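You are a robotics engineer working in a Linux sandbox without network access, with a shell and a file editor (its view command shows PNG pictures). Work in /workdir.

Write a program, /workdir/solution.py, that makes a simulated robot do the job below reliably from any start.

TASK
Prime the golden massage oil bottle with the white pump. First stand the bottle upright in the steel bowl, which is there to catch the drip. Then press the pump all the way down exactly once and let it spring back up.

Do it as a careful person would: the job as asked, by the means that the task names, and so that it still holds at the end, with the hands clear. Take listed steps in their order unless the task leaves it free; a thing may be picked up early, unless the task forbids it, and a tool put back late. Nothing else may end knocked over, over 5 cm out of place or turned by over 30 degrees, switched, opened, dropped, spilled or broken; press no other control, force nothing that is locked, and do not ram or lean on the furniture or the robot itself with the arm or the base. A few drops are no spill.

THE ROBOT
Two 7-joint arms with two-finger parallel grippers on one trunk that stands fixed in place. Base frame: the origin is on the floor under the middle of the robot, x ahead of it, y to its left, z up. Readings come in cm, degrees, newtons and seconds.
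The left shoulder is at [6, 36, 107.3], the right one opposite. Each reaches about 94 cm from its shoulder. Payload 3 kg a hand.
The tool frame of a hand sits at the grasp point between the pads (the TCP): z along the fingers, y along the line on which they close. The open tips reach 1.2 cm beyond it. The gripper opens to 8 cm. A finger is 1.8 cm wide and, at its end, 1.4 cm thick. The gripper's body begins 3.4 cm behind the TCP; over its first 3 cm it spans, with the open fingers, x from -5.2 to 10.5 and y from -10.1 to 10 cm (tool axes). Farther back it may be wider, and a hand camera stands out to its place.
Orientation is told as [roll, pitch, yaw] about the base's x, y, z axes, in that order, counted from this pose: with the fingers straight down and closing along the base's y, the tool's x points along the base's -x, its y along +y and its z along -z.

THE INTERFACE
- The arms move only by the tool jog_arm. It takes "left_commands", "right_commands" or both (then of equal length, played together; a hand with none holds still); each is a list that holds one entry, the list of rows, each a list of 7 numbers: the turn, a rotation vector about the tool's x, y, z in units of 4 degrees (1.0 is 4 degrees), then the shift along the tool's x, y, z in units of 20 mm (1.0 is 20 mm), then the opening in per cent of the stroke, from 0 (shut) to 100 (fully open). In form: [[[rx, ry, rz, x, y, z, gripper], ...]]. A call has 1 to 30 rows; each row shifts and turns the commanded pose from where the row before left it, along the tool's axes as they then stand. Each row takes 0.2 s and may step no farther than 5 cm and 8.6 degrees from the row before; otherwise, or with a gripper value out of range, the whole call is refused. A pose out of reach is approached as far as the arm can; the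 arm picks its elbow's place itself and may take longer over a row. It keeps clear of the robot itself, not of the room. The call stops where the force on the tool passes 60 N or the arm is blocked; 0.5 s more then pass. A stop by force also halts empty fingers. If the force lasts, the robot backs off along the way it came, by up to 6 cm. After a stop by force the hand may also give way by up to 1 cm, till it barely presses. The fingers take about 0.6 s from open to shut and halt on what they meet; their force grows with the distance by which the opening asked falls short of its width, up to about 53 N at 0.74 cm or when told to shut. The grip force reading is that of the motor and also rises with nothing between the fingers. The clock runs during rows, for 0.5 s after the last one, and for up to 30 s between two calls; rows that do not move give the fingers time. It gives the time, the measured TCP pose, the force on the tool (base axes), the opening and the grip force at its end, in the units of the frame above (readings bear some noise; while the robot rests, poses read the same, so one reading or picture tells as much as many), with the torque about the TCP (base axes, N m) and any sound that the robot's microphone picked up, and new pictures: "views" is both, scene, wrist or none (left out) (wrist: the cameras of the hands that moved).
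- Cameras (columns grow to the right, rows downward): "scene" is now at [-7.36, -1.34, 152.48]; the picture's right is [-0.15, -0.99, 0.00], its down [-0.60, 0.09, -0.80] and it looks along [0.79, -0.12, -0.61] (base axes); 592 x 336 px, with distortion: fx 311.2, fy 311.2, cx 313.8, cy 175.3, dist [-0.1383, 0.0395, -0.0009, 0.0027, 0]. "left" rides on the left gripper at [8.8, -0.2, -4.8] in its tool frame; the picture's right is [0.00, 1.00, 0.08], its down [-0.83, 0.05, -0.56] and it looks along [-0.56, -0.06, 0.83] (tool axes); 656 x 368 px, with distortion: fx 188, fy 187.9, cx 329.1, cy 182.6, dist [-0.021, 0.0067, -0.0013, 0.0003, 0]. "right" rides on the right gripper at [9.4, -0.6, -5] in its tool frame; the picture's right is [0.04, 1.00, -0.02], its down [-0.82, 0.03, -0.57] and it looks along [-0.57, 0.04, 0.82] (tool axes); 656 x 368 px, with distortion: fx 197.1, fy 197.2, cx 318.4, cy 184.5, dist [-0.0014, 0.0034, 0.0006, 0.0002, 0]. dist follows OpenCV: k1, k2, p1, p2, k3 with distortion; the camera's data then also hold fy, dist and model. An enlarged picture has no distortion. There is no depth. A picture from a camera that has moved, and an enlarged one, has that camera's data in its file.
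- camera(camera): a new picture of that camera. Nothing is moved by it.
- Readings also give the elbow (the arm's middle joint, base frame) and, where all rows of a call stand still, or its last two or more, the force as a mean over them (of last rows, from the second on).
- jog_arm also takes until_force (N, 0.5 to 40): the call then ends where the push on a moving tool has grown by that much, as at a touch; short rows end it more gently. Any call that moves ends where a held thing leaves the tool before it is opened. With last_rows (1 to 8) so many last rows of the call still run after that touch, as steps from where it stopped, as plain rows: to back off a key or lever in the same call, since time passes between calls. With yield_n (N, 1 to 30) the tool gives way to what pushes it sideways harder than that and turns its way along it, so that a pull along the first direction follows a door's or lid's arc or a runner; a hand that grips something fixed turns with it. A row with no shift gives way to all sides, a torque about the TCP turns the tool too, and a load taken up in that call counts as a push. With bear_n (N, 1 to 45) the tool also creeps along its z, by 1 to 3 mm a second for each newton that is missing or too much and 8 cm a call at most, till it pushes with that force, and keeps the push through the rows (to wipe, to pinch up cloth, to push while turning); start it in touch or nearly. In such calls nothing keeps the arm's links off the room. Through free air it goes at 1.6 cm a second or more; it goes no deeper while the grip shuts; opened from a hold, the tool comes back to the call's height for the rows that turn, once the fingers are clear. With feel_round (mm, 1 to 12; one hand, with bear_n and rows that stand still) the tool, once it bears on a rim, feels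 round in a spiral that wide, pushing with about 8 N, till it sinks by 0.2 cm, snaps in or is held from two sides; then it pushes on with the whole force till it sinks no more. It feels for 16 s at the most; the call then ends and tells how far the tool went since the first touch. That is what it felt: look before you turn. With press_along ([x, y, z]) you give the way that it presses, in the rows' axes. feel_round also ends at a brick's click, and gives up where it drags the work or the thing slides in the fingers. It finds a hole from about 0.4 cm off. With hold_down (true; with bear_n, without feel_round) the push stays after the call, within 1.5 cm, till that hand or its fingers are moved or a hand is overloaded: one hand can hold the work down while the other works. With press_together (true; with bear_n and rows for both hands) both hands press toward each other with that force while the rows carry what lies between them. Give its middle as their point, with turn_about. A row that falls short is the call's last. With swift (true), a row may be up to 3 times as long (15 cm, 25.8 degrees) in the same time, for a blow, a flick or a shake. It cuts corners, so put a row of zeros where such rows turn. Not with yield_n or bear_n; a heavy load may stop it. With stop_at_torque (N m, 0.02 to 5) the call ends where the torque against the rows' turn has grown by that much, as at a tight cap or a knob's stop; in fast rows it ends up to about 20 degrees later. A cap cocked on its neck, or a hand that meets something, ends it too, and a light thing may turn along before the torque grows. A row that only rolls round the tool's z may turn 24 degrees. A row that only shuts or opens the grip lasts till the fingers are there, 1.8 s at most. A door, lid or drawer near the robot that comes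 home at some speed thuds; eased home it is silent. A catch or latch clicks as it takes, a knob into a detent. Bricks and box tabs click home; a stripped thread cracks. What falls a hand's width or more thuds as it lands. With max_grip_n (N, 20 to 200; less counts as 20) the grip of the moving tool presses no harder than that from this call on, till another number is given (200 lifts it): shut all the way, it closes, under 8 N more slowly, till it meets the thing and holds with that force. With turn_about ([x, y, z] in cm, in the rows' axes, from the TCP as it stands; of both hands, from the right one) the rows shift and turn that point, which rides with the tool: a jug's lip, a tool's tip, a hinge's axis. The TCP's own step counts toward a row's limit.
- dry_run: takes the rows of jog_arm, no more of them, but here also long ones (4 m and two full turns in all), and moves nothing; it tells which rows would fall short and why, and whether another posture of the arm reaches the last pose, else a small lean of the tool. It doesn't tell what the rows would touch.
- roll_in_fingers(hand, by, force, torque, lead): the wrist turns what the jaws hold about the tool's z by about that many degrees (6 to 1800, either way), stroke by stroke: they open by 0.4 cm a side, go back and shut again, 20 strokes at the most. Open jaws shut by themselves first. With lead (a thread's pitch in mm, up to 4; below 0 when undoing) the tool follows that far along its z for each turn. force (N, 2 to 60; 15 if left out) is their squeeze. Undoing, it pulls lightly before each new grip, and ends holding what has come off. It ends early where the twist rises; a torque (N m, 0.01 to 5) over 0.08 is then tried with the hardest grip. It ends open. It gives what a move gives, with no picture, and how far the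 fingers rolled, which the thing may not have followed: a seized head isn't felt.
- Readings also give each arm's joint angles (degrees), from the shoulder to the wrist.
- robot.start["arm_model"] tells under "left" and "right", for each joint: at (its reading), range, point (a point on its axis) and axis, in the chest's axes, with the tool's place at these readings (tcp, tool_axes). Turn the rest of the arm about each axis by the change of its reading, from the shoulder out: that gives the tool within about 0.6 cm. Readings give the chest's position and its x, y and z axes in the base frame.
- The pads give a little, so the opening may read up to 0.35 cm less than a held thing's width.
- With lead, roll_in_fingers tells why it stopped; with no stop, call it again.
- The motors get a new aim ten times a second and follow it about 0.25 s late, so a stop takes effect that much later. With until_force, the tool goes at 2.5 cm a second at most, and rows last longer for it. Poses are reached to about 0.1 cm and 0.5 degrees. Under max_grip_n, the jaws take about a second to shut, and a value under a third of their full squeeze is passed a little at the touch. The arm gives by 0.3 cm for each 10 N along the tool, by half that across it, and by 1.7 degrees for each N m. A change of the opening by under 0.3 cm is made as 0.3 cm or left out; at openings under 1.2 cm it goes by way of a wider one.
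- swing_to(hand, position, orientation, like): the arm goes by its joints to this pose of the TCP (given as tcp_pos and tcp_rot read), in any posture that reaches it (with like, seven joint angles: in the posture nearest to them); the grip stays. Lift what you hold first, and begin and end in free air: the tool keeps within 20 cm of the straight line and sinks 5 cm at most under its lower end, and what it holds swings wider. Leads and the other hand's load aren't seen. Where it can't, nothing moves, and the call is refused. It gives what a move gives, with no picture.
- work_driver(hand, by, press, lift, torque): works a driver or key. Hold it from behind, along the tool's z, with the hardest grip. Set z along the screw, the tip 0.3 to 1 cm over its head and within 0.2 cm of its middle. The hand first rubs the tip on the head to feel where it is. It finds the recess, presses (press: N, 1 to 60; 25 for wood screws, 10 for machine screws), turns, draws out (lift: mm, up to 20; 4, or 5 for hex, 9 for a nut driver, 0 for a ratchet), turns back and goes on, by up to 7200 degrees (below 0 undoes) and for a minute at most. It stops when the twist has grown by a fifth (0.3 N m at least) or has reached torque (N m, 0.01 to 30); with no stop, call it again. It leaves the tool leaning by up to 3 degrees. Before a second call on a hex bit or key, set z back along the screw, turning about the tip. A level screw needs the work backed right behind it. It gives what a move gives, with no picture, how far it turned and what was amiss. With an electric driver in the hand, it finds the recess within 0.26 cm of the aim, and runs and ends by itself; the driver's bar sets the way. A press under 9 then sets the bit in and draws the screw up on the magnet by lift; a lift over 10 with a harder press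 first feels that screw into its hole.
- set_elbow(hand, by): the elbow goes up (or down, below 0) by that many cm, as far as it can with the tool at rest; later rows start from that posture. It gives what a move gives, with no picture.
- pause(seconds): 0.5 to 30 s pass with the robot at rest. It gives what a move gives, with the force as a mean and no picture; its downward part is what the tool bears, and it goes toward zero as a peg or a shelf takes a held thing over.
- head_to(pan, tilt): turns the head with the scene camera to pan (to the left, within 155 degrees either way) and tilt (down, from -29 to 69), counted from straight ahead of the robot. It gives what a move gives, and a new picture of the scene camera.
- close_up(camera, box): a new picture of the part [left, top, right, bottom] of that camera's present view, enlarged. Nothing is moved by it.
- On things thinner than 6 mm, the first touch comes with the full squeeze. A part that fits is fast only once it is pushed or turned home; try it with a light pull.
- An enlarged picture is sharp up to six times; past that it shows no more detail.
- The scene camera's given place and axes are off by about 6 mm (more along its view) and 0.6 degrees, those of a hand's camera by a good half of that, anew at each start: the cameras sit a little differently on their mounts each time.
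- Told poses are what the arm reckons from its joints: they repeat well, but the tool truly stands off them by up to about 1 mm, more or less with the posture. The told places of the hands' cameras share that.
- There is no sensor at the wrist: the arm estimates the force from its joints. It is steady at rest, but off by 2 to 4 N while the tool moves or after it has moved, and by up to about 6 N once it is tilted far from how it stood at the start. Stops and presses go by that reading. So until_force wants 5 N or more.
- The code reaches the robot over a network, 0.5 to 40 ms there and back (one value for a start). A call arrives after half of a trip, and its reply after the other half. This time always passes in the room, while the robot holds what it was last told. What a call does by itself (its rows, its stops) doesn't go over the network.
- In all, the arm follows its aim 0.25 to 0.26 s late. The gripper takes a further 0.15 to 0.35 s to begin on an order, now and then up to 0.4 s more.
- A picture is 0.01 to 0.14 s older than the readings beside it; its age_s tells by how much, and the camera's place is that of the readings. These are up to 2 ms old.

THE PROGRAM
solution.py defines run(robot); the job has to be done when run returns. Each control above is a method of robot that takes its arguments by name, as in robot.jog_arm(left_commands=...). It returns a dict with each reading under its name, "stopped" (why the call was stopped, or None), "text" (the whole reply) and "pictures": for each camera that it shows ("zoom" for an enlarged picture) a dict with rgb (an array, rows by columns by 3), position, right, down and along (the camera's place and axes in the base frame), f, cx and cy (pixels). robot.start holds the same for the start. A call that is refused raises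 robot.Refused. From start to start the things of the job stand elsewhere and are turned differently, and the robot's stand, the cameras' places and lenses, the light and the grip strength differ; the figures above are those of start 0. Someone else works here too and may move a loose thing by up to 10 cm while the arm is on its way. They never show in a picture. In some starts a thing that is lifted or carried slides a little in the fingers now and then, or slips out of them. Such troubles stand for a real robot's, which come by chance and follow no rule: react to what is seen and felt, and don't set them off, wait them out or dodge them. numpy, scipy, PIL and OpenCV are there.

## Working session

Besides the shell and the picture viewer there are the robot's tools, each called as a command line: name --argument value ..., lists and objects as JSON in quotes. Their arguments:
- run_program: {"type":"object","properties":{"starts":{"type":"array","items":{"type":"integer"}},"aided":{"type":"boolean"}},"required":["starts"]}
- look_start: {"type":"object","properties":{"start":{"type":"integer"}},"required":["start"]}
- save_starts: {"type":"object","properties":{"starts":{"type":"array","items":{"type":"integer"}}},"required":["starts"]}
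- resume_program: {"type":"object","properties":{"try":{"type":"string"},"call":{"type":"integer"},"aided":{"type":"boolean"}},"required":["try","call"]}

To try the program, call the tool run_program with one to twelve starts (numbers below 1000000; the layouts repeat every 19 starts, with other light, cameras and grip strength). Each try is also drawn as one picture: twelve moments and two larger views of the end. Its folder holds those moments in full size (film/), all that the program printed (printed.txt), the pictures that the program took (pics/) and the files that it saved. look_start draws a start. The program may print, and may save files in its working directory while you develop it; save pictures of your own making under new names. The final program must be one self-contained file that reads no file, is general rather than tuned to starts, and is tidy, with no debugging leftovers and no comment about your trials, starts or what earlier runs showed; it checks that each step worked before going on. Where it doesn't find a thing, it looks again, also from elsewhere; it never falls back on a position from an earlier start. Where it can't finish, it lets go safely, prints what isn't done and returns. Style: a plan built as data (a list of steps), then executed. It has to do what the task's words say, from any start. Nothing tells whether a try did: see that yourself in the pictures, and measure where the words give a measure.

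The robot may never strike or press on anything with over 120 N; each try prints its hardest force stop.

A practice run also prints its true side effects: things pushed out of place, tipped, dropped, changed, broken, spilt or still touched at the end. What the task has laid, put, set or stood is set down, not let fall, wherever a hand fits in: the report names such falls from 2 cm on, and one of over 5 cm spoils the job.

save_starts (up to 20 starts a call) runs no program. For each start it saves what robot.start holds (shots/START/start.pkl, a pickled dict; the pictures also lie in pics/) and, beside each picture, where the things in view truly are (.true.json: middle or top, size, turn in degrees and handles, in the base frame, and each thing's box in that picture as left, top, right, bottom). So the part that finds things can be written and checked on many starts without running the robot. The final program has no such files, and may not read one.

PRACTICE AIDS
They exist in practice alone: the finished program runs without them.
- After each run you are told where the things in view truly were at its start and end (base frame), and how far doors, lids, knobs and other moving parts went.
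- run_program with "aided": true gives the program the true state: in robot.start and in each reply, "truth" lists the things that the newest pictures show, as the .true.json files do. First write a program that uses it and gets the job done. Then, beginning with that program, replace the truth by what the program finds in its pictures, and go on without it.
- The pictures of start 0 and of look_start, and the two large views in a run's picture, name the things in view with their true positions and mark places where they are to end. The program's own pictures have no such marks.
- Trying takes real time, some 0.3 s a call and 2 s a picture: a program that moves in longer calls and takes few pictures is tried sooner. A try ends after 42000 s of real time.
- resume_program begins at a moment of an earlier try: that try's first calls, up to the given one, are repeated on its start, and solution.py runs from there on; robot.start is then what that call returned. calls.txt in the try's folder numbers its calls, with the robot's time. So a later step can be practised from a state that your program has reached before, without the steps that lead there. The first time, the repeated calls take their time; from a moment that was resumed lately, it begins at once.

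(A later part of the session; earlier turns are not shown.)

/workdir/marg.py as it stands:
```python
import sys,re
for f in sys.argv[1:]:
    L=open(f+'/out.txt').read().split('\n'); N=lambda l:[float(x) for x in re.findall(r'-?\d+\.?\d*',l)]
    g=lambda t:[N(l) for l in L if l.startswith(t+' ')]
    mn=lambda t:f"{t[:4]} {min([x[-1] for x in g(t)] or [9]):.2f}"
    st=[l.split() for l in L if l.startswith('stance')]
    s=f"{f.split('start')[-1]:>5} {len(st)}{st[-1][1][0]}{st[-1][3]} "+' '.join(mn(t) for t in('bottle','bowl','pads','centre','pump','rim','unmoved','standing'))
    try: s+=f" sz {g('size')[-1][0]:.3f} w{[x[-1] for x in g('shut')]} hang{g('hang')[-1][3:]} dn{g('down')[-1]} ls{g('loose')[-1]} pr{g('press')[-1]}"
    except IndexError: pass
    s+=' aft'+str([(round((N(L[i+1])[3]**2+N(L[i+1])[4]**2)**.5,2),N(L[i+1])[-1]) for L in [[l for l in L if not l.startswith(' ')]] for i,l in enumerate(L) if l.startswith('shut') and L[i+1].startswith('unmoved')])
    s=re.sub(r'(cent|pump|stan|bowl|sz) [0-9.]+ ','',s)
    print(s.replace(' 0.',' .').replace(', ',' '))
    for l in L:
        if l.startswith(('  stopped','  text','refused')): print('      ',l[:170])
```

run_program --starts '[470010,470011,470012,470013,470014,470015,470016,470017,470018,470022,470025]'

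```text
start 470010: the program ran to its end; ended at 163 s after 143 calls; force stops 0; side effects: none; picture: runs/027_start470010/film.png
truly, at the start (base frame, cm): massage oil bottle middle [76.0, 13.0, 98.1], turned -158.0 degrees; rinsing bowl middle [73.2, -2.4, 94.8], turned 109.0 degrees; massage oil pump middle [75.8, 13.6, 108.2], slid to -0.0 (shut 0.0, open 1.3); measuring jug middle [68.5, 24.9, 98.5], turned -110.0 degrees; massage stone middle [64.6, -22.1, 92.6], turned 108.0 degrees; massage stone middle [66.5, -29.9, 92.7], turned 110.0 degrees; stone tray middle [67.3, -33.7, 92.0], turned 102.0 degrees; massage stone middle [68.2, -37.3, 92.8], turned 117.0 degrees
truly, at the end (base frame, cm): massage oil bottle middle [73.1, -2.4, 98.6], turned -128.0 degrees; rinsing bowl middle [73.2, -2.4, 94.8], turned 109.0 degrees; massage oil pump middle [72.6, -2.0, 108.7], slid to -0.0 (shut 0.0, open 1.3); measuring jug middle [68.5, 24.9, 98.5], turned -110.0 degrees; massage stone middle [68.2, -37.3, 92.8], turned 117.0 degrees; massage stone middle [69.8, -45.2, 92.7], turned 100.0 degrees; massage stone middle [66.5, -29.9, 92.7], turned 110.0 degrees; stone tray middle [67.3, -33.7, 92.0], turned 102.0 degrees; massage stone middle [64.6, -22.1, 92.6], turned 108.0 degrees; stone heater dial middle [79.6, -34.3, 95.3], turned to 0.0 degrees (shut 0.0, open 140.0); treatment timer minute key middle [69.1, -66.7, 93.8], slid to -0.0 (shut 0.0, open 0.2)
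truly, parts that move: massage oil pump slides from 0 (shut) to 13 (open) mm: -0 at the start, -0 to 13 on the way, -0 at the end; stone heater dial turns from 0 (shut) to 140 (open) degrees: 0 at the start, 0 to 0 on the way, 0 at the end; treatment timer minute key slides from 0 (shut) to 2 (open) mm: -0 at the start, -0 to -0 on the way, -0 at the end; paraffin bath lid turns from 0 (shut) to 92 (open) degrees: -0 at the start, -0 to -0 on the way, -0 at the end; paraffin bath power switch turns from -7 (shut) to 7 (open) degrees: -7 at the start, -7 to -7 on the way, -7 at the end
Could not grip the stem of the pump: the bottle has been moved.
Done: the bottle stands in the bowl, and its pump was pressed once and is up again.

start 470011: the program ran to its end; ended at 136 s after 114 calls; force stops 0; side effects: none; picture: runs/027_start470011/film.png
truly, at the start (base frame, cm): massage oil bottle middle [76.2, -1.3, 97.6], turned 160.0 degrees; rinsing bowl middle [68.5, -16.3, 94.3], turned -115.0 degrees; massage oil pump middle [76.4, -0.7, 107.6], slid to -0.0 (shut 0.0, open 1.3)
truly, at the end (base frame, cm): massage oil bottle middle [68.7, -16.2, 98.1], turned 141.0 degrees; rinsing bowl middle [68.5, -16.3, 94.3], turned -115.0 degrees; massage oil pump middle [69.1, -15.7, 108.1], slid to -0.0 (shut 0.0, open 1.3); massage stone middle [65.6, -43.3, 92.3], turned 87.0 degrees; massage stone middle [64.4, -50.8, 92.2], turned 96.0 degrees; stone tray middle [64.9, -47.0, 91.5], turned 81.0 degrees; massage stone middle [66.6, -35.3, 92.0], turned 86.0 degrees; massage stone middle [63.1, -58.7, 92.2], turned 79.0 degrees; stone heater dial middle [74.1, -51.2, 94.8], turned to 0.0 degrees (shut 0.0, open 140.0); measuring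 jug middle [74.9, 16.5, 98.0], turned -91.0 degrees
truly, parts that move: massage oil pump slides from 0 (shut) to 13 (open) mm: -0 at the start, -0 to 13 on the way, -0 at the end; stone heater dial turns from 0 (shut) to 140 (open) degrees: 0 at the start, 0 to 0 on the way, 0 at the end; paraffin bath lid turns from 0 (shut) to 92 (open) degrees: -0 at the start, -0 to -0 on the way, -0 at the end; paraffin bath power switch turns from -7 (shut) to 7 (open) degrees: -7 at the start, -7 to -7 on the way, -7 at the end
Done: the bottle stands in the bowl, and its pump was pressed once and is up again.

start 470012: the program ran to its end; ended at 164 s after 136 calls; force stops 0; side effects: none; picture: runs/027_start470012/film.png
truly, at the start (base frame, cm): massage oil bottle middle [66.0, 11.6, 97.9], turned -15.0 degrees; rinsing bowl middle [80.5, 0.0, 94.6], turned 107.0 degrees; massage oil pump middle [65.8, 11.0, 107.9], slid to -0.0 (shut 0.0, open 1.3); measuring jug middle [77.2, 30.4, 98.3], turned -19.0 degrees
truly, at the end (base frame, cm): massage oil bottle middle [80.1, 0.2, 98.4], turned 14.0 degrees; rinsing bowl middle [80.4, 0.1, 94.6], turned 107.0 degrees; massage oil pump middle [80.2, -0.4, 108.4], slid to -0.0 (shut 0.0, open 1.3); measuring jug middle [77.2, 30.4, 98.3], turned -19.0 degrees; massage stone middle [75.5, -36.4, 92.5], turned 109.0 degrees; massage stone middle [76.0, -44.4, 92.5], turned 92.0 degrees; massage stone middle [74.9, -28.8, 92.5], turned 102.0 degrees; stone tray middle [75.2, -32.6, 91.8], turned 94.0 degrees
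truly, parts that move: massage oil pump slides from 0 (shut) to 13 (open) mm: -0 at the start, -0 to 13 on the way, -0 at the end; paraffin bath power switch turns from -7 (shut) to 7 (open) degrees: -7 at the start, -7 to -7 on the way, -7 at the end; paraffin bath lid turns from 0 (shut) to 92 (open) degrees: -0 at the start, -0 to -0 on the way, -0 at the end; stone heater dial turns from 0 (shut) to 140 (open) degrees: 0 at the start, 0 to 0 on the way, 0 at the end
Could not grip the stem of the pump: the bottle has been moved.
Done: the bottle stands in the bowl, and its pump was pressed once and is up again.

start 470013: the program ran to its end; ended at 144 s after 116 calls; force stops 0; side effects: none; picture: runs/027_start470013/film.png
truly, at the start (base frame, cm): massage oil bottle middle [75.1, 7.9, 98.1], turned 159.0 degrees; rinsing bowl middle [67.6, -9.4, 94.7], turned 90.0 degrees; massage oil pump middle [75.4, 8.5, 108.1], slid to -0.0 (shut 0.0, open 1.3); measuring jug middle [70.3, 25.4, 98.5], turned -86.0 degrees
truly, at the end (base frame, cm): massage oil bottle middle [67.5, -9.2, 98.6], turned 140.0 degrees; rinsing bowl middle [67.6, -9.4, 94.7], turned 90.0 degrees; massage oil pump middle [68.0, -8.7, 108.6], slid to -0.0 (shut 0.0, open 1.3); measuring jug middle [70.3, 25.4, 98.5], turned -86.0 degrees; massage stone middle [69.3, -38.3, 92.8], turned 101.0 degrees; massage stone middle [69.8, -45.8, 92.6], turned 109.0 degrees; stone tray middle [69.5, -42.0, 91.9], turned 95.0 degrees; massage stone middle [68.4, -30.2, 92.4], turned 100.0 degrees; massage stone middle [70.4, -53.8, 92.6], turned 92.0 degrees; stone heater dial middle [83.1, -40.8, 95.2], turned to 0.0 degrees (shut 0.0, open 140.0)
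truly, parts that move: massage oil pump slides from 0 (shut) to 13 (open) mm: -0 at the start, -0 to 13 on the way, -0 at the end; stone heater dial turns from 0 (shut) to 140 (open) degrees: 0 at the start, 0 to 0 on the way, 0 at the end; paraffin bath power switch turns from -7 (shut) to 7 (open) degrees: -7 at the start, -7 to -7 on the way, -7 at the end; paraffin bath lid turns from 0 (shut) to 92 (open) degrees: -0 at the start, -0 to -0 on the way, -0 at the end
Done: the bottle stands in the bowl, and its pump was pressed once and is up again.

start 470014: the program ran to its end; ended at 132 s after 110 calls; force stops 0; side effects: none; picture: runs/027_start470014/film.png
truly, at the start (base frame, cm): massage oil bottle middle [68.1, 0.8, 97.8], turned -1.0 degrees; rinsing bowl middle [70.5, -14.8, 94.5], turned -3.0 degrees; massage oil pump middle [68.1, 0.1, 107.9], slid to -0.0 (shut 0.0, open 1.3); measuring jug middle [73.1, 16.8, 98.2], turned -127.0 degrees; massage stone middle [72.2, -35.3, 92.3], turned 92.0 degrees; massage stone middle [71.8, -43.4, 92.4], turned 95.0 degrees
truly, at the end (base frame, cm): massage oil bottle middle [70.6, -14.7, 98.3], turned 5.0 degrees; rinsing bowl middle [70.6, -14.7, 94.5], turned -3.0 degrees; massage oil pump middle [70.7, -15.4, 108.4], slid to -0.0 (shut 0.0, open 1.3); massage stone middle [71.8, -43.4, 92.4], turned 95.0 degrees; massage stone middle [71.5, -50.9, 92.4], turned 102.0 degrees; massage stone middle [72.2, -35.3, 92.3], turned 92.0 degrees; stone tray middle [71.7, -47.2, 91.7], turned 87.0 degrees; stone heater dial middle [79.2, -46.3, 95.0], turned to 0.0 degrees (shut 0.0, open 140.0); massage stone middle [71.0, -59.0, 92.5], turned 84.0 degrees; measuring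 jug middle [73.1, 16.8, 98.2], turned -127.0 degrees
truly, parts that move: massage oil pump slides from 0 (shut) to 13 (open) mm: -0 at the start, -0 to 13 on the way, -0 at the end; stone heater dial turns from 0 (shut) to 140 (open) degrees: 0 at the start, 0 to 0 on the way, 0 at the end; paraffin bath power switch turns from -7 (shut) to 7 (open) degrees: -7 at the start, -7 to -7 on the way, -7 at the end; paraffin bath lid turns from 0 (shut) to 92 (open) degrees: -0 at the start, -0 to -0 on the way, -0 at the end
Done: the bottle stands in the bowl, and its pump was pressed once and is up again.

start 470015: the program ran to its end; ended at 143 s after 117 calls; force stops 0; side effects: none; picture: runs/027_start470015/film.png
truly, at the start (base frame, cm): massage oil bottle middle [70.6, 5.1, 98.8], turned 98.0 degrees; rinsing bowl middle [75.4, -9.4, 95.5], turned -89.0 degrees; massage oil pump middle [71.2, 5.2, 108.9], slid to -0.0 (shut 0.0, open 1.3); measuring jug middle [77.8, 23.6, 99.2], turned -21.0 degrees
truly, at the end (base frame, cm): massage oil bottle middle [75.4, -9.3, 99.3], turned 91.0 degrees; rinsing bowl middle [75.4, -9.4, 95.5], turned -89.0 degrees; massage oil pump middle [76.0, -9.3, 109.4], slid to -0.0 (shut 0.0, open 1.3); massage stone middle [68.0, -46.7, 93.4], turned 99.0 degrees; massage stone middle [68.9, -39.2, 93.5], turned 90.0 degrees; stone tray middle [68.3, -42.9, 92.7], turned 84.0 degrees; massage stone middle [67.1, -54.6, 93.5], turned 82.0 degrees; massage stone middle [69.4, -31.1, 93.3], turned 89.0 degrees; measuring jug middle [77.8, 23.6, 99.2], turned -21.0 degrees; stone heater dial middle [80.3, -44.5, 96.0], turned to 0.0 degrees (shut 0.0, open 140.0)
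truly, parts that move: massage oil pump slides from 0 (shut) to 13 (open) mm: -0 at the start, -0 to 13 on the way, -0 at the end; stone heater dial turns from 0 (shut) to 140 (open) degrees: 0 at the start, 0 to 0 on the way, 0 at the end; paraffin bath power switch turns from -7 (shut) to 7 (open) degrees: -7 at the start, -7 to -7 on the way, -7 at the end; paraffin bath lid turns from 0 (shut) to 92 (open) degrees: -0 at the start, -0 to -0 on the way, -0 at the end
Done: the bottle stands in the bowl, and its pump was pressed once and is up again.

start 470016: the program ran to its end; ended at 155 s after 134 calls; force stops 0; side effects: none; picture: runs/027_start470016/film.png
truly, at the start (base frame, cm): massage oil bottle middle [80.7, -5.1, 98.4], turned 86.0 degrees; rinsing bowl middle [69.4, -20.8, 95.1], turned -9.0 degrees; massage oil pump middle [81.4, -5.2, 108.5], slid to -0.0 (shut 0.0, open 1.3); measuring jug middle [80.9, 8.6, 98.8], turned -45.0 degrees
truly, at the end (base frame, cm): massage oil bottle middle [69.3, -20.9, 98.9], turned 88.0 degrees; rinsing bowl middle [69.4, -20.8, 95.1], turned -9.0 degrees; massage oil pump middle [69.9, -21.0, 109.0], slid to -0.0 (shut 0.0, open 1.3); massage stone middle [72.3, -48.4, 93.0], turned 88.0 degrees; massage stone middle [73.2, -40.4, 92.9], turned 87.0 degrees; massage stone middle [71.1, -55.9, 93.0], turned 97.0 degrees; stone tray middle [71.6, -52.1, 92.3], turned 82.0 degrees; stone heater dial middle [80.0, -52.0, 95.6], turned to 0.0 degrees (shut 0.0, open 140.0); massage stone middle [69.9, -63.8, 93.0], turned 79.0 degrees
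truly, parts that move: massage oil pump slides from 0 (shut) to 13 (open) mm: -0 at the start, -0 to 13 on the way, -0 at the end; stone heater dial turns from 0 (shut) to 140 (open) degrees: 0 at the start, 0 to 0 on the way, 0 at the end; paraffin bath power switch turns from -7 (shut) to 7 (open) degrees: -7 at the start, -7 to -7 on the way, -7 at the end; paraffin bath lid turns from 0 (shut) to 92 (open) degrees: -0 at the start, -0 to -0 on the way, -0 at the end
Could not grip the stem of the pump: the bottle has been moved.
Done: the bottle stands in the bowl, and its pump was pressed once and is up again.

start 470017: the program ran to its end; ended at 137 s after 112 calls; force stops 0; side effects: none; picture: runs/027_start470017/film.png
truly, at the start (base frame, cm): massage oil bottle middle [76.6, 9.4, 97.8], turned -163.0 degrees; rinsing bowl middle [79.9, -6.2, 94.5], turned 72.0 degrees; massage oil pump middle [76.5, 10.1, 107.8], slid to -0.0 (shut 0.0, open 1.3); measuring jug middle [74.1, 23.2, 98.2], turned -35.0 degrees
truly, at the end (base frame, cm): massage oil bottle middle [79.8, -6.0, 98.3], turned 161.0 degrees; rinsing bowl middle [79.9, -6.2, 94.5], turned 72.0 degrees; massage oil pump middle [80.0, -5.4, 108.3], slid to -0.0 (shut 0.0, open 1.3); massage stone middle [72.6, -39.5, 92.4], turned 110.0 degrees; measuring jug middle [74.1, 23.2, 98.2], turned -35.0 degrees; massage stone middle [73.2, -47.5, 92.3], turned 93.0 degrees; massage stone middle [71.8, -31.9, 92.3], turned 103.0 degrees; stone tray middle [72.2, -35.7, 91.6], turned 95.0 degrees; massage stone middle [71.0, -23.9, 92.2], turned 100.0 degrees
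truly, parts that move: massage oil pump slides from 0 (shut) to 13 (open) mm: -0 at the start, -0 to 13 on the way, -0 at the end; paraffin bath power switch turns from -7 (shut) to 7 (open) degrees: -7 at the start, -7 to -7 on the way, -7 at the end; paraffin bath lid turns from 0 (shut) to 92 (open) degrees: -0 at the start, -0 to -0 on the way, -0 at the end; stone heater dial turns from 0 (shut) to 140 (open) degrees: 0 at the start, 0 to 0 on the way, 0 at the end
Done: the bottle stands in the bowl, and its pump was pressed once and is up again.

start 470018: the program ran to its end; ended at 131 s after 110 calls; force stops 0; side effects: none; picture: runs/027_start470018/film.png
truly, at the start (base frame, cm): massage oil bottle middle [67.5, -1.3, 98.6], turned -4.0 degrees; rinsing bowl middle [76.8, -15.2, 95.2], turned 66.0 degrees; massage oil pump middle [67.5, -1.9, 108.6], slid to -0.0 (shut 0.0, open 1.3); massage stone middle [64.0, -41.8, 93.2], turned 89.0 degrees; massage stone middle [64.7, -33.7, 93.0], turned 88.0 degrees; massage stone middle [63.0, -49.3, 93.2], turned 98.0 degrees; stone tray middle [63.4, -45.6, 92.4], turned 83.0 degrees; stone heater dial middle [77.7, -47.8, 95.7], turned to 0.0 degrees (shut 0.0, open 140.0); massage stone middle [62.0, -57.3, 93.1], turned 81.0 degrees
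truly, at the end (base frame, cm): massage oil bottle middle [76.7, -14.9, 99.1], turned -62.0 degrees; rinsing bowl middle [76.8, -15.2, 95.2], turned 66.0 degrees; massage oil pump middle [76.1, -15.2, 109.1], slid to -0.0 (shut 0.0, open 1.3); massage stone middle [64.0, -41.8, 93.2], turned 89.0 degrees; massage stone middle [63.0, -49.3, 93.2], turned 98.0 degrees; stone tray middle [63.4, -45.6, 92.4], turned 83.0 degrees; massage stone middle [64.7, -33.7, 93.0], turned 88.0 degrees; massage stone middle [62.0, -57.3, 93.1], turned 81.0 degrees; stone heater dial middle [77.7, -47.8, 95.7], turned to 0.0 degrees (shut 0.0, open 140.0)
truly, parts that move: massage oil pump slides from 0 (shut) to 13 (open) mm: -0 at the start, -0 to 13 on the way, -0 at the end; stone heater dial turns from 0 (shut) to 140 (open) degrees: 0 at the start, 0 to 0 on the way, 0 at the end; paraffin bath power switch turns from -7 (shut) to 7 (open) degrees: -7 at the start, -7 to -7 on the way, -7 at the end; paraffin bath lid turns from 0 (shut) to 92 (open) degrees: -0 at the start, -0 to -0 on the way, -0 at the end
Done: the bottle stands in the bowl, and its pump was pressed once and is up again.

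start 470022: the program ran to its end; ended at 168 s after 143 calls; force stops 0; side effects: none; picture: runs/027_start470022/film.png
truly, at the start (base frame, cm): massage oil bottle middle [71.1, 3.8, 97.7], turned 70.0 degrees; rinsing bowl middle [79.5, -12.2, 94.4], turned 69.0 degrees; massage oil pump middle [71.7, 3.6, 107.7], slid to -0.0 (shut 0.0, open 1.3); measuring jug middle [75.5, 23.6, 98.1], turned -38.0 degrees
truly, at the end (base frame, cm): massage oil bottle middle [79.5, -12.3, 98.2], turned 52.0 degrees; rinsing bowl middle [79.6, -12.4, 94.4], turned 69.0 degrees; massage oil pump middle [80.0, -12.7, 108.2], slid to -0.0 (shut 0.0, open 1.3); massage stone middle [74.6, -40.8, 92.4], turned 105.0 degrees; massage stone middle [73.0, -32.9, 92.2], turned 105.0 degrees; measuring jug middle [75.5, 23.6, 98.1], turned -38.0 degrees; massage stone middle [75.8, -48.3, 92.3], turned 114.0 degrees; stone tray middle [75.1, -44.5, 91.6], turned 99.0 degrees; massage stone middle [77.0, -56.2, 92.3], turned 97.0 degrees
truly, parts that move: massage oil pump slides from 0 (shut) to 13 (open) mm: -0 at the start, -0 to 13 on the way, -0 at the end; paraffin bath power switch turns from -7 (shut) to 7 (open) degrees: -7 at the start, -7 to -7 on the way, -7 at the end; paraffin bath lid turns from 0 (shut) to 92 (open) degrees: -0 at the start, -0 to -0 on the way, -0 at the end; stone heater dial turns from 0 (shut) to 140 (open) degrees: 0 at the start, 0 to 0 on the way, 0 at the end
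Could not grip the stem of the pump: the bottle has been moved.
Done: the bottle stands in the bowl, and its pump was pressed once and is up again.

start 470025: the program ran to its end; ended at 148 s after 117 calls; force stops 0; side effects: none; picture: runs/027_start470025/film.png
truly, at the start (base frame, cm): massage oil bottle middle [81.5, 3.1, 97.0], turned 56.0 degrees; rinsing bowl middle [79.3, -11.9, 93.7], turned 108.0 degrees; massage oil pump middle [82.1, 2.7, 107.0], slid to -0.0 (shut 0.0, open 1.3); measuring jug middle [74.6, 17.3, 97.4], turned -31.0 degrees
truly, at the end (base frame, cm): massage oil bottle middle [79.0, -12.0, 97.5], turned 49.0 degrees; rinsing bowl middle [79.3, -12.0, 93.7], turned 108.0 degrees; massage oil pump middle [79.4, -12.4, 107.5], slid to -0.0 (shut 0.0, open 1.3); massage stone middle [74.2, -40.7, 91.6], turned 102.0 degrees; massage stone middle [74.9, -48.2, 91.5], turned 109.0 degrees; massage stone middle [73.6, -32.6, 91.4], turned 99.0 degrees; stone tray middle [74.6, -44.5, 90.8], turned 94.0 degrees; measuring jug middle [74.6, 17.3, 97.4], turned -31.0 degrees; massage stone middle [75.4, -56.3, 91.5], turned 92.0 degrees
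truly, parts that move: massage oil pump slides from 0 (shut) to 13 (open) mm: -0 at the start, -0 to 13 on the way, -0 at the end; paraffin bath lid turns from 0 (shut) to 92 (open) degrees: -0 at the start, -0 to -0 on the way, -0 at the end; paraffin bath power switch turns from -7 (shut) to 7 (open) degrees: -7 at the start, -7 to -7 on the way, -7 at the end; stone heater dial turns from 0 (shut) to 140 (open) degrees: 0 at the start, 0 to 0 on the way, 0 at the end
Done: the bottle stands in the bowl, and its pump was pressed once and is up again.
```

```bash
cd /workdir && grep -v 'DBG(' main.py > solution.py; python marg.py runs/027_*
```

```text
470010 4l22 bott .54 pads .97 rim .62 unmo .21 w[0.95] hang[-0.01 .08 .41 .95] dn[-0.05 4.95] ls[-0.25 .11 5.15] pr[1.22 45.85] aft[(0.12 .41)]
470011 2r28 bott .81 pads .75 rim .62 unmo .48 w[0.91] hang[-0.93 -0.11 .46 .9] dn[0.03 7.95] ls[-0.13 .1 7.05] pr[1.31 55.75] aft[(0.01 .48)]
470012 4l34 bott .74 pads .70 rim .49 unmo .07 w[0.94] hang[-2.48 1.04 .45 1.01] dn[0.03 7.2] ls[-0.21 .1 7.1] pr[1.22 16.7] aft[(0.12 .58)]
470013 2r28 bott .91 pads .86 rim .61 unmo .44 w[0.93] hang[-0.56 -0.29 .55 .93] dn[-0.02 7.9] ls[-0.2 .13 5.2] pr[1.34 39.7] aft[(0.13 .44)]
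470014 2l28 bott .72 pads .83 rim .62 unmo .37 w[0.91] hang[-1.22 .55 .56 .91] dn[-0.0 4.8] ls[-0.16 .1 5.3] pr[1.21 20.1] aft[(0.11 .47)]
470015 2r28 bott .70 pads .81 rim .68 unmo .36 w[0.91] hang[-0.43 -1.18 .44 .91] dn[0.02 5.85] ls[-0.2 .11 5.95] pr[1.27 46.9] aft[(0.04 .38)]
470016 4r34 bott .51 pads .75 rim .63 unmo .16 w[0.89] hang[-1.76 -1.05 .46 .89] dn[-0.06 5.85] ls[-0.16 .11 5.75] pr[1.3 45.15] aft[(0.04 .48)]
470017 2r34 bott .80 pads .92 rim .57 unmo .40 w[0.94] hang[-0.69 -1.11 .47 .94] dn[-0.01 5.45] ls[-0.19 .14 5.35] pr[1.27 29.9] aft[(0.04 .52)]
470018 2r22 bott .72 pads .71 rim .68 unmo .43 w[0.92] hang[-0.76 -1.18 .62 .92] dn[-0.08 6.7] ls[-0.16 .11 5.3] pr[1.13 26.3] aft[(0.15 .5)]
470022 4l46 bott .62 pads .70 rim .50 unmo .20 w[0.92] hang[-1.09 .2 .55 .92] dn[-0.09 5.95] ls[-0.25 .1 6.65] pr[1.29 19.8] aft[(0.09 .54)]
470025 2l46 bott .72 pads .80 rim .57 unmo .45 w[0.95] hang[-2.74 1.53 .58 .92] dn[0.04 7.3] ls[-0.23 .11 3.2] pr[1.34 38.0] aft[(0.08 .56)]
```

```bash
cd /workdir && python -c "import solution" && awk 'length>120' solution.py; grep -nE 'truth|open\(|pickle|DBG' solution.py; cp solution.py final_v2.py; md5sum solution.py; sed -n '/def let_go/,/def push_to_stop/p' solution.py
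```

```text
32878470a3f49336a028a237c45f2d60  solution.py
    def let_go(self, level):
        """Lower the held bottle till it stands, at about this level of the tool, and take the hand off it."""
        arm = self.arm
        arm.rise(level + 1.1 - arm.position[2])
        hanging = np.mean([arm.rise(-0.15) for _ in range(2)])
        arm.sink(1.8, till=hanging + 3.5)
        self.head = np.append(arm.position[:2], level) + self.head - self.grip
        # Pads that touch the head or the collar would drag the bottle along as they part,
        # so they feel for the collar first and go a little above it.
        for _ in range(3):
            arm.set_jaws(LOOSE)
            arm.sink(1.2, till=arm.support + 5)
            collar = arm.position[2]
            for _ in range(12):
                if arm.position[2] < collar + 0.1:
                    arm.rise(0.1)
            arm.set_jaws(OPEN)
            if self.seen_in_place(1.3):
                break
        self.holding = False
        arm.move(arm.position - 7 * arm.axes[:, 2], arm.axes, step=1.0)

    def push_to_stop(self):
```

run_program --starts '[815000,815001,815002,815003,815004,815005,815006,815007,815008,815009]'

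```text
start 815000: the program ran to its end; ended at 154 s after 134 calls; force stops 0; side effects: none; picture: runs/028_start815000/film.png
truly, at the start (base frame, cm): massage oil bottle middle [76.6, 9.5, 97.8], turned -163.0 degrees; rinsing bowl middle [79.9, -6.2, 94.5], turned 72.0 degrees; massage oil pump middle [76.5, 10.1, 107.8], slid to -0.0 (shut 0.0, open 1.3); massage stone middle [71.0, -23.9, 92.2], turned 100.0 degrees; massage stone middle [71.8, -31.9, 92.3], turned 103.0 degrees
truly, at the end (base frame, cm): massage oil bottle middle [79.8, -6.0, 98.3], turned 165.0 degrees; rinsing bowl middle [79.9, -6.1, 94.5], turned 72.0 degrees; massage oil pump middle [80.0, -5.4, 108.3], slid to -0.0 (shut 0.0, open 1.3); massage stone middle [72.6, -39.5, 92.4], turned 110.0 degrees; measuring jug middle [74.0, 23.3, 98.2], turned -35.0 degrees; massage stone middle [73.3, -47.5, 92.3], turned 93.0 degrees; massage stone middle [71.8, -31.9, 92.3], turned 103.0 degrees; stone tray middle [72.2, -35.7, 91.6], turned 95.0 degrees; massage stone middle [71.0, -23.9, 92.2], turned 100.0 degrees
truly, parts that move: massage oil pump slides from 0 (shut) to 13 (open) mm: -0 at the start, -0 to 13 on the way, -0 at the end; paraffin bath power switch turns from -7 (shut) to 7 (open) degrees: -7 at the start, -7 to -7 on the way, -7 at the end; paraffin bath lid turns from 0 (shut) to 92 (open) degrees: -0 at the start, -0 to -0 on the way, -0 at the end; stone heater dial turns from 0 (shut) to 140 (open) degrees: 0 at the start, 0 to 0 on the way, 0 at the end
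Could not grip the stem of the pump: the bottle has been moved.
Done: the bottle stands in the bowl, and its pump was pressed once and is up again.

start 815001: the program ran to its end; ended at 146 s after 115 calls; force stops 0; side effects: none; picture: runs/028_start815001/film.png
truly, at the start (base frame, cm): massage oil bottle middle [67.5, -1.3, 98.6], turned -4.0 degrees; rinsing bowl middle [76.8, -15.2, 95.2], turned 66.0 degrees; massage oil pump middle [67.5, -1.9, 108.6], slid to -0.0 (shut 0.0, open 1.3)
truly, at the end (base frame, cm): massage oil bottle middle [76.7, -15.2, 99.1], turned 7.0 degrees; rinsing bowl middle [76.8, -15.2, 95.2], turned 66.0 degrees; massage oil pump middle [76.8, -15.8, 109.1], slid to -0.0 (shut 0.0, open 1.3); massage stone middle [64.0, -41.8, 93.2], turned 89.0 degrees; massage stone middle [63.0, -49.3, 93.2], turned 98.0 degrees; stone tray middle [63.4, -45.6, 92.4], turned 83.0 degrees; massage stone middle [64.7, -33.7, 93.0], turned 88.0 degrees; massage stone middle [62.0, -57.3, 93.1], turned 81.0 degrees; stone heater dial middle [77.7, -47.8, 95.7], turned to 0.0 degrees (shut 0.0, open 140.0)
truly, parts that move: massage oil pump slides from 0 (shut) to 13 (open) mm: -0 at the start, -0 to 13 on the way, -0 at the end; stone heater dial turns from 0 (shut) to 140 (open) degrees: 0 at the start, 0 to 0 on the way, 0 at the end; paraffin bath power switch turns from -7 (shut) to 7 (open) degrees: -7 at the start, -7 to -7 on the way, -7 at the end; paraffin bath lid turns from 0 (shut) to 92 (open) degrees: -0 at the start, -0 to -0 on the way, -0 at the end
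Done: the bottle stands in the bowl, and its pump was pressed once and is up again.

start 815002: the program ran to its end; ended at 158 s after 128 calls; force stops 0; side effects: none; picture: runs/028_start815002/film.png
truly, at the start (base frame, cm): massage oil bottle middle [65.4, 13.1, 98.7], turned -163.0 degrees; rinsing bowl middle [65.9, -3.5, 95.4], turned 165.0 degrees; massage oil pump middle [65.2, 13.7, 108.7], slid to -0.0 (shut 0.0, open 1.3); measuring jug middle [68.9, 28.7, 99.1], turned -83.0 degrees; oil bowl middle [83.8, 28.5, 93.7], turned 48.0 degrees
truly, at the end (base frame, cm): massage oil bottle middle [65.9, -3.3, 99.2], turned 166.0 degrees; rinsing bowl middle [65.9, -3.5, 95.4], turned 165.0 degrees; massage oil pump middle [66.0, -2.7, 109.2], slid to -0.0 (shut 0.0, open 1.3); measuring jug middle [68.9, 28.7, 99.1], turned -83.0 degrees; massage stone middle [69.1, -44.3, 93.4], turned 86.0 degrees; massage stone middle [69.3, -36.4, 93.2], turned 103.0 degrees; stone tray middle [69.4, -32.6, 92.6], turned 89.0 degrees; massage stone middle [69.6, -28.9, 93.4], turned 94.0 degrees; stone heater dial middle [77.5, -34.6, 95.9], turned to 0.0 degrees (shut 0.0, open 140.0); massage stone middle [69.4, -20.8, 93.2], turned 94.0 degrees; treatment timer minute key middle [67.0, -67.0, 94.3], slid to -0.0 (shut 0.0, open 0.2); treatment timer clear key middle [67.2, -69.7, 94.3], slid to -0.0 (shut 0.0, open 0.2)
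truly, parts that move: massage oil pump slides from 0 (shut) to 13 (open) mm: -0 at the start, -0 to 13 on the way, -0 at the end; stone heater dial turns from 0 (shut) to 140 (open) degrees: 0 at the start, 0 to 0 on the way, 0 at the end; treatment timer minute key slides from 0 (shut) to 2 (open) mm: -0 at the start, -0 to -0 on the way, -0 at the end; treatment timer clear key slides from 0 (shut) to 2 (open) mm: -0 at the start, -0 to -0 on the way, -0 at the end; paraffin bath power switch turns from -7 (shut) to 7 (open) degrees: -7 at the start, -7 to -7 on the way, -7 at the end; paraffin bath lid turns from 0 (shut) to 92 (open) degrees: -0 at the start, -0 to -0 on the way, -0 at the end
Done: the bottle stands in the bowl, and its pump was pressed once and is up again.

start 815003: the program ran to its end; ended at 134 s after 110 calls; force stops 0; side effects: none; picture: runs/028_start815003/film.png
truly, at the start (base frame, cm): massage oil bottle middle [62.0, 4.7, 97.0], turned 179.0 degrees; rinsing bowl middle [70.9, -11.2, 93.7], turned -180.0 degrees; massage oil pump middle [62.0, 5.3, 107.0], slid to -0.0 (shut 0.0, open 1.3); massage stone middle [67.2, -30.3, 91.5], turned 89.0 degrees
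truly, at the end (base frame, cm): massage oil bottle middle [71.1, -11.1, 97.5], turned 148.0 degrees; rinsing bowl middle [70.9, -11.2, 93.7], turned -180.0 degrees; massage oil pump middle [71.5, -10.5, 107.5], slid to -0.0 (shut 0.0, open 1.3); massage stone middle [65.8, -45.9, 91.5], turned 99.0 degrees; massage stone middle [66.5, -38.3, 91.5], turned 92.0 degrees; stone tray middle [66.2, -42.1, 90.8], turned 84.0 degrees; massage stone middle [65.0, -53.8, 91.7], turned 82.0 degrees; measuring jug middle [71.3, 24.6, 97.4], turned -119.0 degrees; massage stone middle [67.2, -30.3, 91.5], turned 89.0 degrees; stone heater dial middle [78.9, -43.1, 94.1], turned to 0.0 degrees (shut 0.0, open 140.0)
truly, parts that move: massage oil pump slides from 0 (shut) to 13 (open) mm: -0 at the start, -0 to 13 on the way, -0 at the end; stone heater dial turns from 0 (shut) to 140 (open) degrees: 0 at the start, 0 to 0 on the way, 0 at the end; paraffin bath power switch turns from -7 (shut) to 7 (open) degrees: -7 at the start, -7 to -7 on the way, -7 at the end; paraffin bath lid turns from 0 (shut) to 92 (open) degrees: -0 at the start, -0 to -0 on the way, -0 at the end
Done: the bottle stands in the bowl, and its pump was pressed once and is up again.

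start 815004: the program ran to its end; ended at 131 s after 109 calls; force stops 0; side effects: none; picture: runs/028_start815004/film.png
truly, at the start (base frame, cm): massage oil bottle middle [71.3, -5.3, 97.2], turned -171.0 degrees; rinsing bowl middle [63.9, -21.5, 93.9], turned -28.0 degrees; massage oil pump middle [71.2, -4.6, 107.2], slid to -0.0 (shut 0.0, open 1.3); measuring jug middle [66.2, 12.9, 97.6], turned -74.0 degrees
truly, at the end (base frame, cm): massage oil bottle middle [63.8, -21.6, 97.7], turned 152.0 degrees; rinsing bowl middle [63.9, -21.5, 93.9], turned -29.0 degrees; massage oil pump middle [64.1, -21.0, 107.7], slid to -0.0 (shut 0.0, open 1.3); massage stone middle [62.5, -47.8, 91.8], turned 84.0 degrees; massage stone middle [64.3, -40.0, 91.7], turned 81.0 degrees; massage stone middle [60.7, -55.2, 91.8], turned 91.0 degrees; stone tray middle [61.6, -51.5, 91.1], turned 76.0 degrees; stone heater dial middle [73.3, -53.3, 94.4], turned to 0.0 degrees (shut 0.0, open 140.0); massage stone middle [58.7, -63.0, 91.8], turned 74.0 degrees; measuring jug middle [66.2, 12.9, 97.6], turned -74.0 degrees
truly, parts that move: massage oil pump slides from 0 (shut) to 13 (open) mm: -0 at the start, -0 to 13 on the way, -0 at the end; stone heater dial turns from 0 (shut) to 140 (open) degrees: 0 at the start, 0 to 0 on the way, 0 at the end; paraffin bath power switch turns from -7 (shut) to 7 (open) degrees: -7 at the start, -7 to -7 on the way, -7 at the end; paraffin bath lid turns from 0 (shut) to 92 (open) degrees: -0 at the start, -0 to -0 on the way, -0 at the end
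Done: the bottle stands in the bowl, and its pump was pressed once and is up again.

start 815005: the program ran to its end; ended at 131 s after 109 calls; force stops 0; side effects: none; picture: runs/028_start815005/film.png
truly, at the start (base frame, cm): massage oil bottle middle [71.1, 3.8, 97.7], turned 70.0 degrees; rinsing bowl middle [79.5, -12.2, 94.4], turned 69.0 degrees; massage oil pump middle [71.7, 3.6, 107.7], slid to -0.0 (shut 0.0, open 1.3); massage stone middle [73.0, -32.9, 92.2], turned 105.0 degrees
truly, at the end (base frame, cm): massage oil bottle middle [79.3, -12.1, 98.2], turned 72.0 degrees; rinsing bowl middle [79.5, -12.2, 94.4], turned 69.0 degrees; massage oil pump middle [79.9, -12.3, 108.2], slid to -0.0 (shut 0.0, open 1.3); massage stone middle [74.6, -40.8, 92.4], turned 105.0 degrees; measuring jug middle [75.5, 23.6, 98.1], turned -38.0 degrees; massage stone middle [73.0, -32.9, 92.2], turned 105.0 degrees; massage stone middle [75.8, -48.3, 92.3], turned 114.0 degrees; stone tray middle [75.1, -44.5, 91.6], turned 99.0 degrees; massage stone middle [77.0, -56.2, 92.3], turned 97.0 degrees
truly, parts that move: massage oil pump slides from 0 (shut) to 13 (open) mm: -0 at the start, -0 to 13 on the way, -0 at the end; paraffin bath power switch turns from -7 (shut) to 7 (open) degrees: -7 at the start, -7 to -7 on the way, -7 at the end; paraffin bath lid turns from 0 (shut) to 92 (open) degrees: -0 at the start, -0 to -0 on the way, -0 at the end; stone heater dial turns from 0 (shut) to 140 (open) degrees: 0 at the start, 0 to 0 on the way, 0 at the end
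Done: the bottle stands in the bowl, and its pump was pressed once and is up again.

start 815006: the program ran to its end; ended at 169 s after 141 calls; force stops 0; side effects: none; picture: runs/028_start815006/film.png
truly, at the start (base frame, cm): massage oil bottle middle [76.4, 2.1, 97.4], turned -76.0 degrees; rinsing bowl middle [62.8, -11.8, 94.0], turned -75.0 degrees; massage oil pump middle [75.7, 1.9, 107.4], slid to -0.0 (shut 0.0, open 1.3); measuring jug middle [62.4, 19.4, 97.8], turned -38.0 degrees
truly, at the end (base frame, cm): massage oil bottle middle [62.9, -11.8, 97.9], turned -71.0 degrees; rinsing bowl middle [62.7, -11.9, 94.0], turned -75.0 degrees; massage oil pump middle [62.3, -12.0, 107.9], slid to -0.0 (shut 0.0, open 1.3); measuring jug middle [62.4, 19.4, 97.8], turned -38.0 degrees; massage stone middle [65.9, -34.4, 91.8], turned 109.0 degrees; massage stone middle [68.0, -42.2, 92.0], turned 112.0 degrees; massage stone middle [69.9, -49.5, 91.9], turned 119.0 degrees; stone tray middle [68.9, -45.8, 91.2], turned 104.0 degrees; stone heater dial middle [79.0, -42.9, 94.5], turned to 0.0 degrees (shut 0.0, open 140.0); massage stone middle [71.7, -57.3, 92.0], turned 102.0 degrees
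truly, parts that move: massage oil pump slides from 0 (shut) to 13 (open) mm: -0 at the start, -0 to 13 on the way, -0 at the end; stone heater dial turns from 0 (shut) to 140 (open) degrees: 0 at the start, 0 to 0 on the way, 0 at the end; paraffin bath lid turns from 0 (shut) to 92 (open) degrees: -0 at the start, -0 to -0 on the way, -0 at the end; paraffin bath power switch turns from -7 (shut) to 7 (open) degrees: -7 at the start, -7 to -7 on the way, -7 at the end
Could not grip the stem of the pump: the bottle has been moved.
Done: the bottle stands in the bowl, and its pump was pressed once and is up again.

start 815007: the program ran to its end; ended at 132 s after 111 calls; force stops 0; side effects: none; picture: runs/028_start815007/film.png
truly, at the start (base frame, cm): massage oil bottle middle [61.2, 10.6, 98.6], turned -17.0 degrees; rinsing bowl middle [70.1, -5.5, 95.3], turned 22.0 degrees; massage oil pump middle [61.0, 9.9, 108.7], slid to -0.0 (shut 0.0, open 1.3); measuring jug middle [67.8, 29.9, 99.0], turned -64.0 degrees; massage stone middle [67.9, -21.5, 93.1], turned 101.0 degrees; massage stone middle [69.0, -29.5, 93.3], turned 102.0 degrees; stone tray middle [69.3, -33.3, 92.5], turned 96.0 degrees; massage stone middle [69.7, -37.0, 93.2], turned 111.0 degrees
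truly, at the end (base frame, cm): massage oil bottle middle [70.1, -5.3, 99.1], turned -57.0 degrees; rinsing bowl middle [70.2, -5.5, 95.3], turned 21.0 degrees; massage oil pump middle [69.5, -5.7, 109.2], slid to -0.0 (shut 0.0, open 1.3); measuring jug middle [67.8, 29.9, 99.0], turned -64.0 degrees; massage stone middle [69.7, -37.0, 93.2], turned 111.0 degrees; massage stone middle [70.5, -45.0, 93.3], turned 94.0 degrees; massage stone middle [69.0, -29.5, 93.3], turned 102.0 degrees; stone tray middle [69.3, -33.3, 92.5], turned 96.0 degrees; massage stone middle [67.9, -21.5, 93.1], turned 101.0 degrees; stone heater dial middle [80.6, -34.6, 95.8], turned to 0.0 degrees (shut 0.0, open 140.0)
truly, parts that move: massage oil pump slides from 0 (shut) to 13 (open) mm: -0 at the start, -0 to 13 on the way, -0 at the end; stone heater dial turns from 0 (shut) to 140 (open) degrees: 0 at the start, 0 to 0 on the way, 0 at the end; paraffin bath power switch turns from -7 (shut) to 7 (open) degrees: -7 at the start, -7 to -7 on the way, -7 at the end; paraffin bath lid turns from 0 (shut) to 92 (open) degrees: -0 at the start, -0 to -0 on the way, -0 at the end
Done: the bottle stands in the bowl, and its pump was pressed once and is up again.

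start 815008: the program ran to its end; ended at 142 s after 112 calls; force stops 0; side effects: none; picture: runs/028_start815008/film.png
truly, at the start (base frame, cm): massage oil bottle middle [81.5, 3.1, 97.0], turned 56.0 degrees; rinsing bowl middle [79.3, -11.9, 93.7], turned 108.0 degrees; massage oil pump middle [82.1, 2.7, 107.0], slid to -0.0 (shut 0.0, open 1.3); measuring jug middle [74.6, 17.3, 97.4], turned -31.0 degrees
truly, at the end (base frame, cm): massage oil bottle middle [79.3, -12.0, 97.5], turned 51.0 degrees; rinsing bowl middle [79.3, -11.9, 93.7], turned 108.0 degrees; massage oil pump middle [79.8, -12.4, 107.5], slid to -0.0 (shut 0.0, open 1.3); massage stone middle [74.2, -40.7, 91.6], turned 102.0 degrees; massage stone middle [74.9, -48.2, 91.5], turned 109.0 degrees; massage stone middle [73.6, -32.6, 91.4], turned 99.0 degrees; stone tray middle [74.6, -44.5, 90.8], turned 94.0 degrees; measuring jug middle [74.6, 17.3, 97.4], turned -31.0 degrees; massage stone middle [75.4, -56.3, 91.5], turned 92.0 degrees
truly, parts that move: massage oil pump slides from 0 (shut) to 13 (open) mm: -0 at the start, -0 to 13 on the way, -0 at the end; paraffin bath lid turns from 0 (shut) to 92 (open) degrees: -0 at the start, -0 to -0 on the way, -0 at the end; paraffin bath power switch turns from -7 (shut) to 7 (open) degrees: -7 at the start, -7 to -7 on the way, -7 at the end; stone heater dial turns from 0 (shut) to 140 (open) degrees: 0 at the start, 0 to 0 on the way, 0 at the end
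Done: the bottle stands in the bowl, and its pump was pressed once and is up again.

start 815009: the program ran to its end; ended at 151 s after 119 calls; force stops 0; side effects: none; picture: runs/028_start815009/film.png
truly, at the start (base frame, cm): massage oil bottle middle [78.1, 6.5, 96.9], turned 32.0 degrees; rinsing bowl middle [76.8, -9.7, 93.6], turned 114.0 degrees; massage oil pump middle [78.5, 6.0, 106.9], slid to -0.0 (shut 0.0, open 1.3)
truly, at the end (base frame, cm): massage oil bottle middle [77.0, -9.7, 97.4], turned 32.0 degrees; rinsing bowl middle [76.9, -9.8, 93.6], turned 114.0 degrees; massage oil pump middle [77.3, -10.2, 107.4], slid to -0.0 (shut 0.0, open 1.3); measuring jug middle [71.4, 25.3, 97.3], turned -69.0 degrees; massage stone middle [72.8, -36.2, 91.5], turned 113.0 degrees; massage stone middle [70.1, -28.5, 91.3], turned 112.0 degrees; massage stone middle [74.9, -43.4, 91.4], turned 122.0 degrees; stone tray middle [73.8, -39.8, 90.7], turned 107.0 degrees; massage stone middle [77.3, -51.1, 91.4], turned 105.0 degrees
truly, parts that move: massage oil pump slides from 0 (shut) to 13 (open) mm: -0 at the start, -0 to 13 on the way, -0 at the end; paraffin bath lid turns from 0 (shut) to 92 (open) degrees: -0 at the start, -0 to -0 on the way, -0 at the end; paraffin bath power switch turns from -7 (shut) to 7 (open) degrees: -7 at the start, -7 to -7 on the way, -7 at the end; stone heater dial turns from 0 (shut) to 140 (open) degrees: 0 at the start, 0 to 0 on the way, 0 at the end
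Done: the bottle stands in the bowl, and its pump was pressed once and is up again.
```

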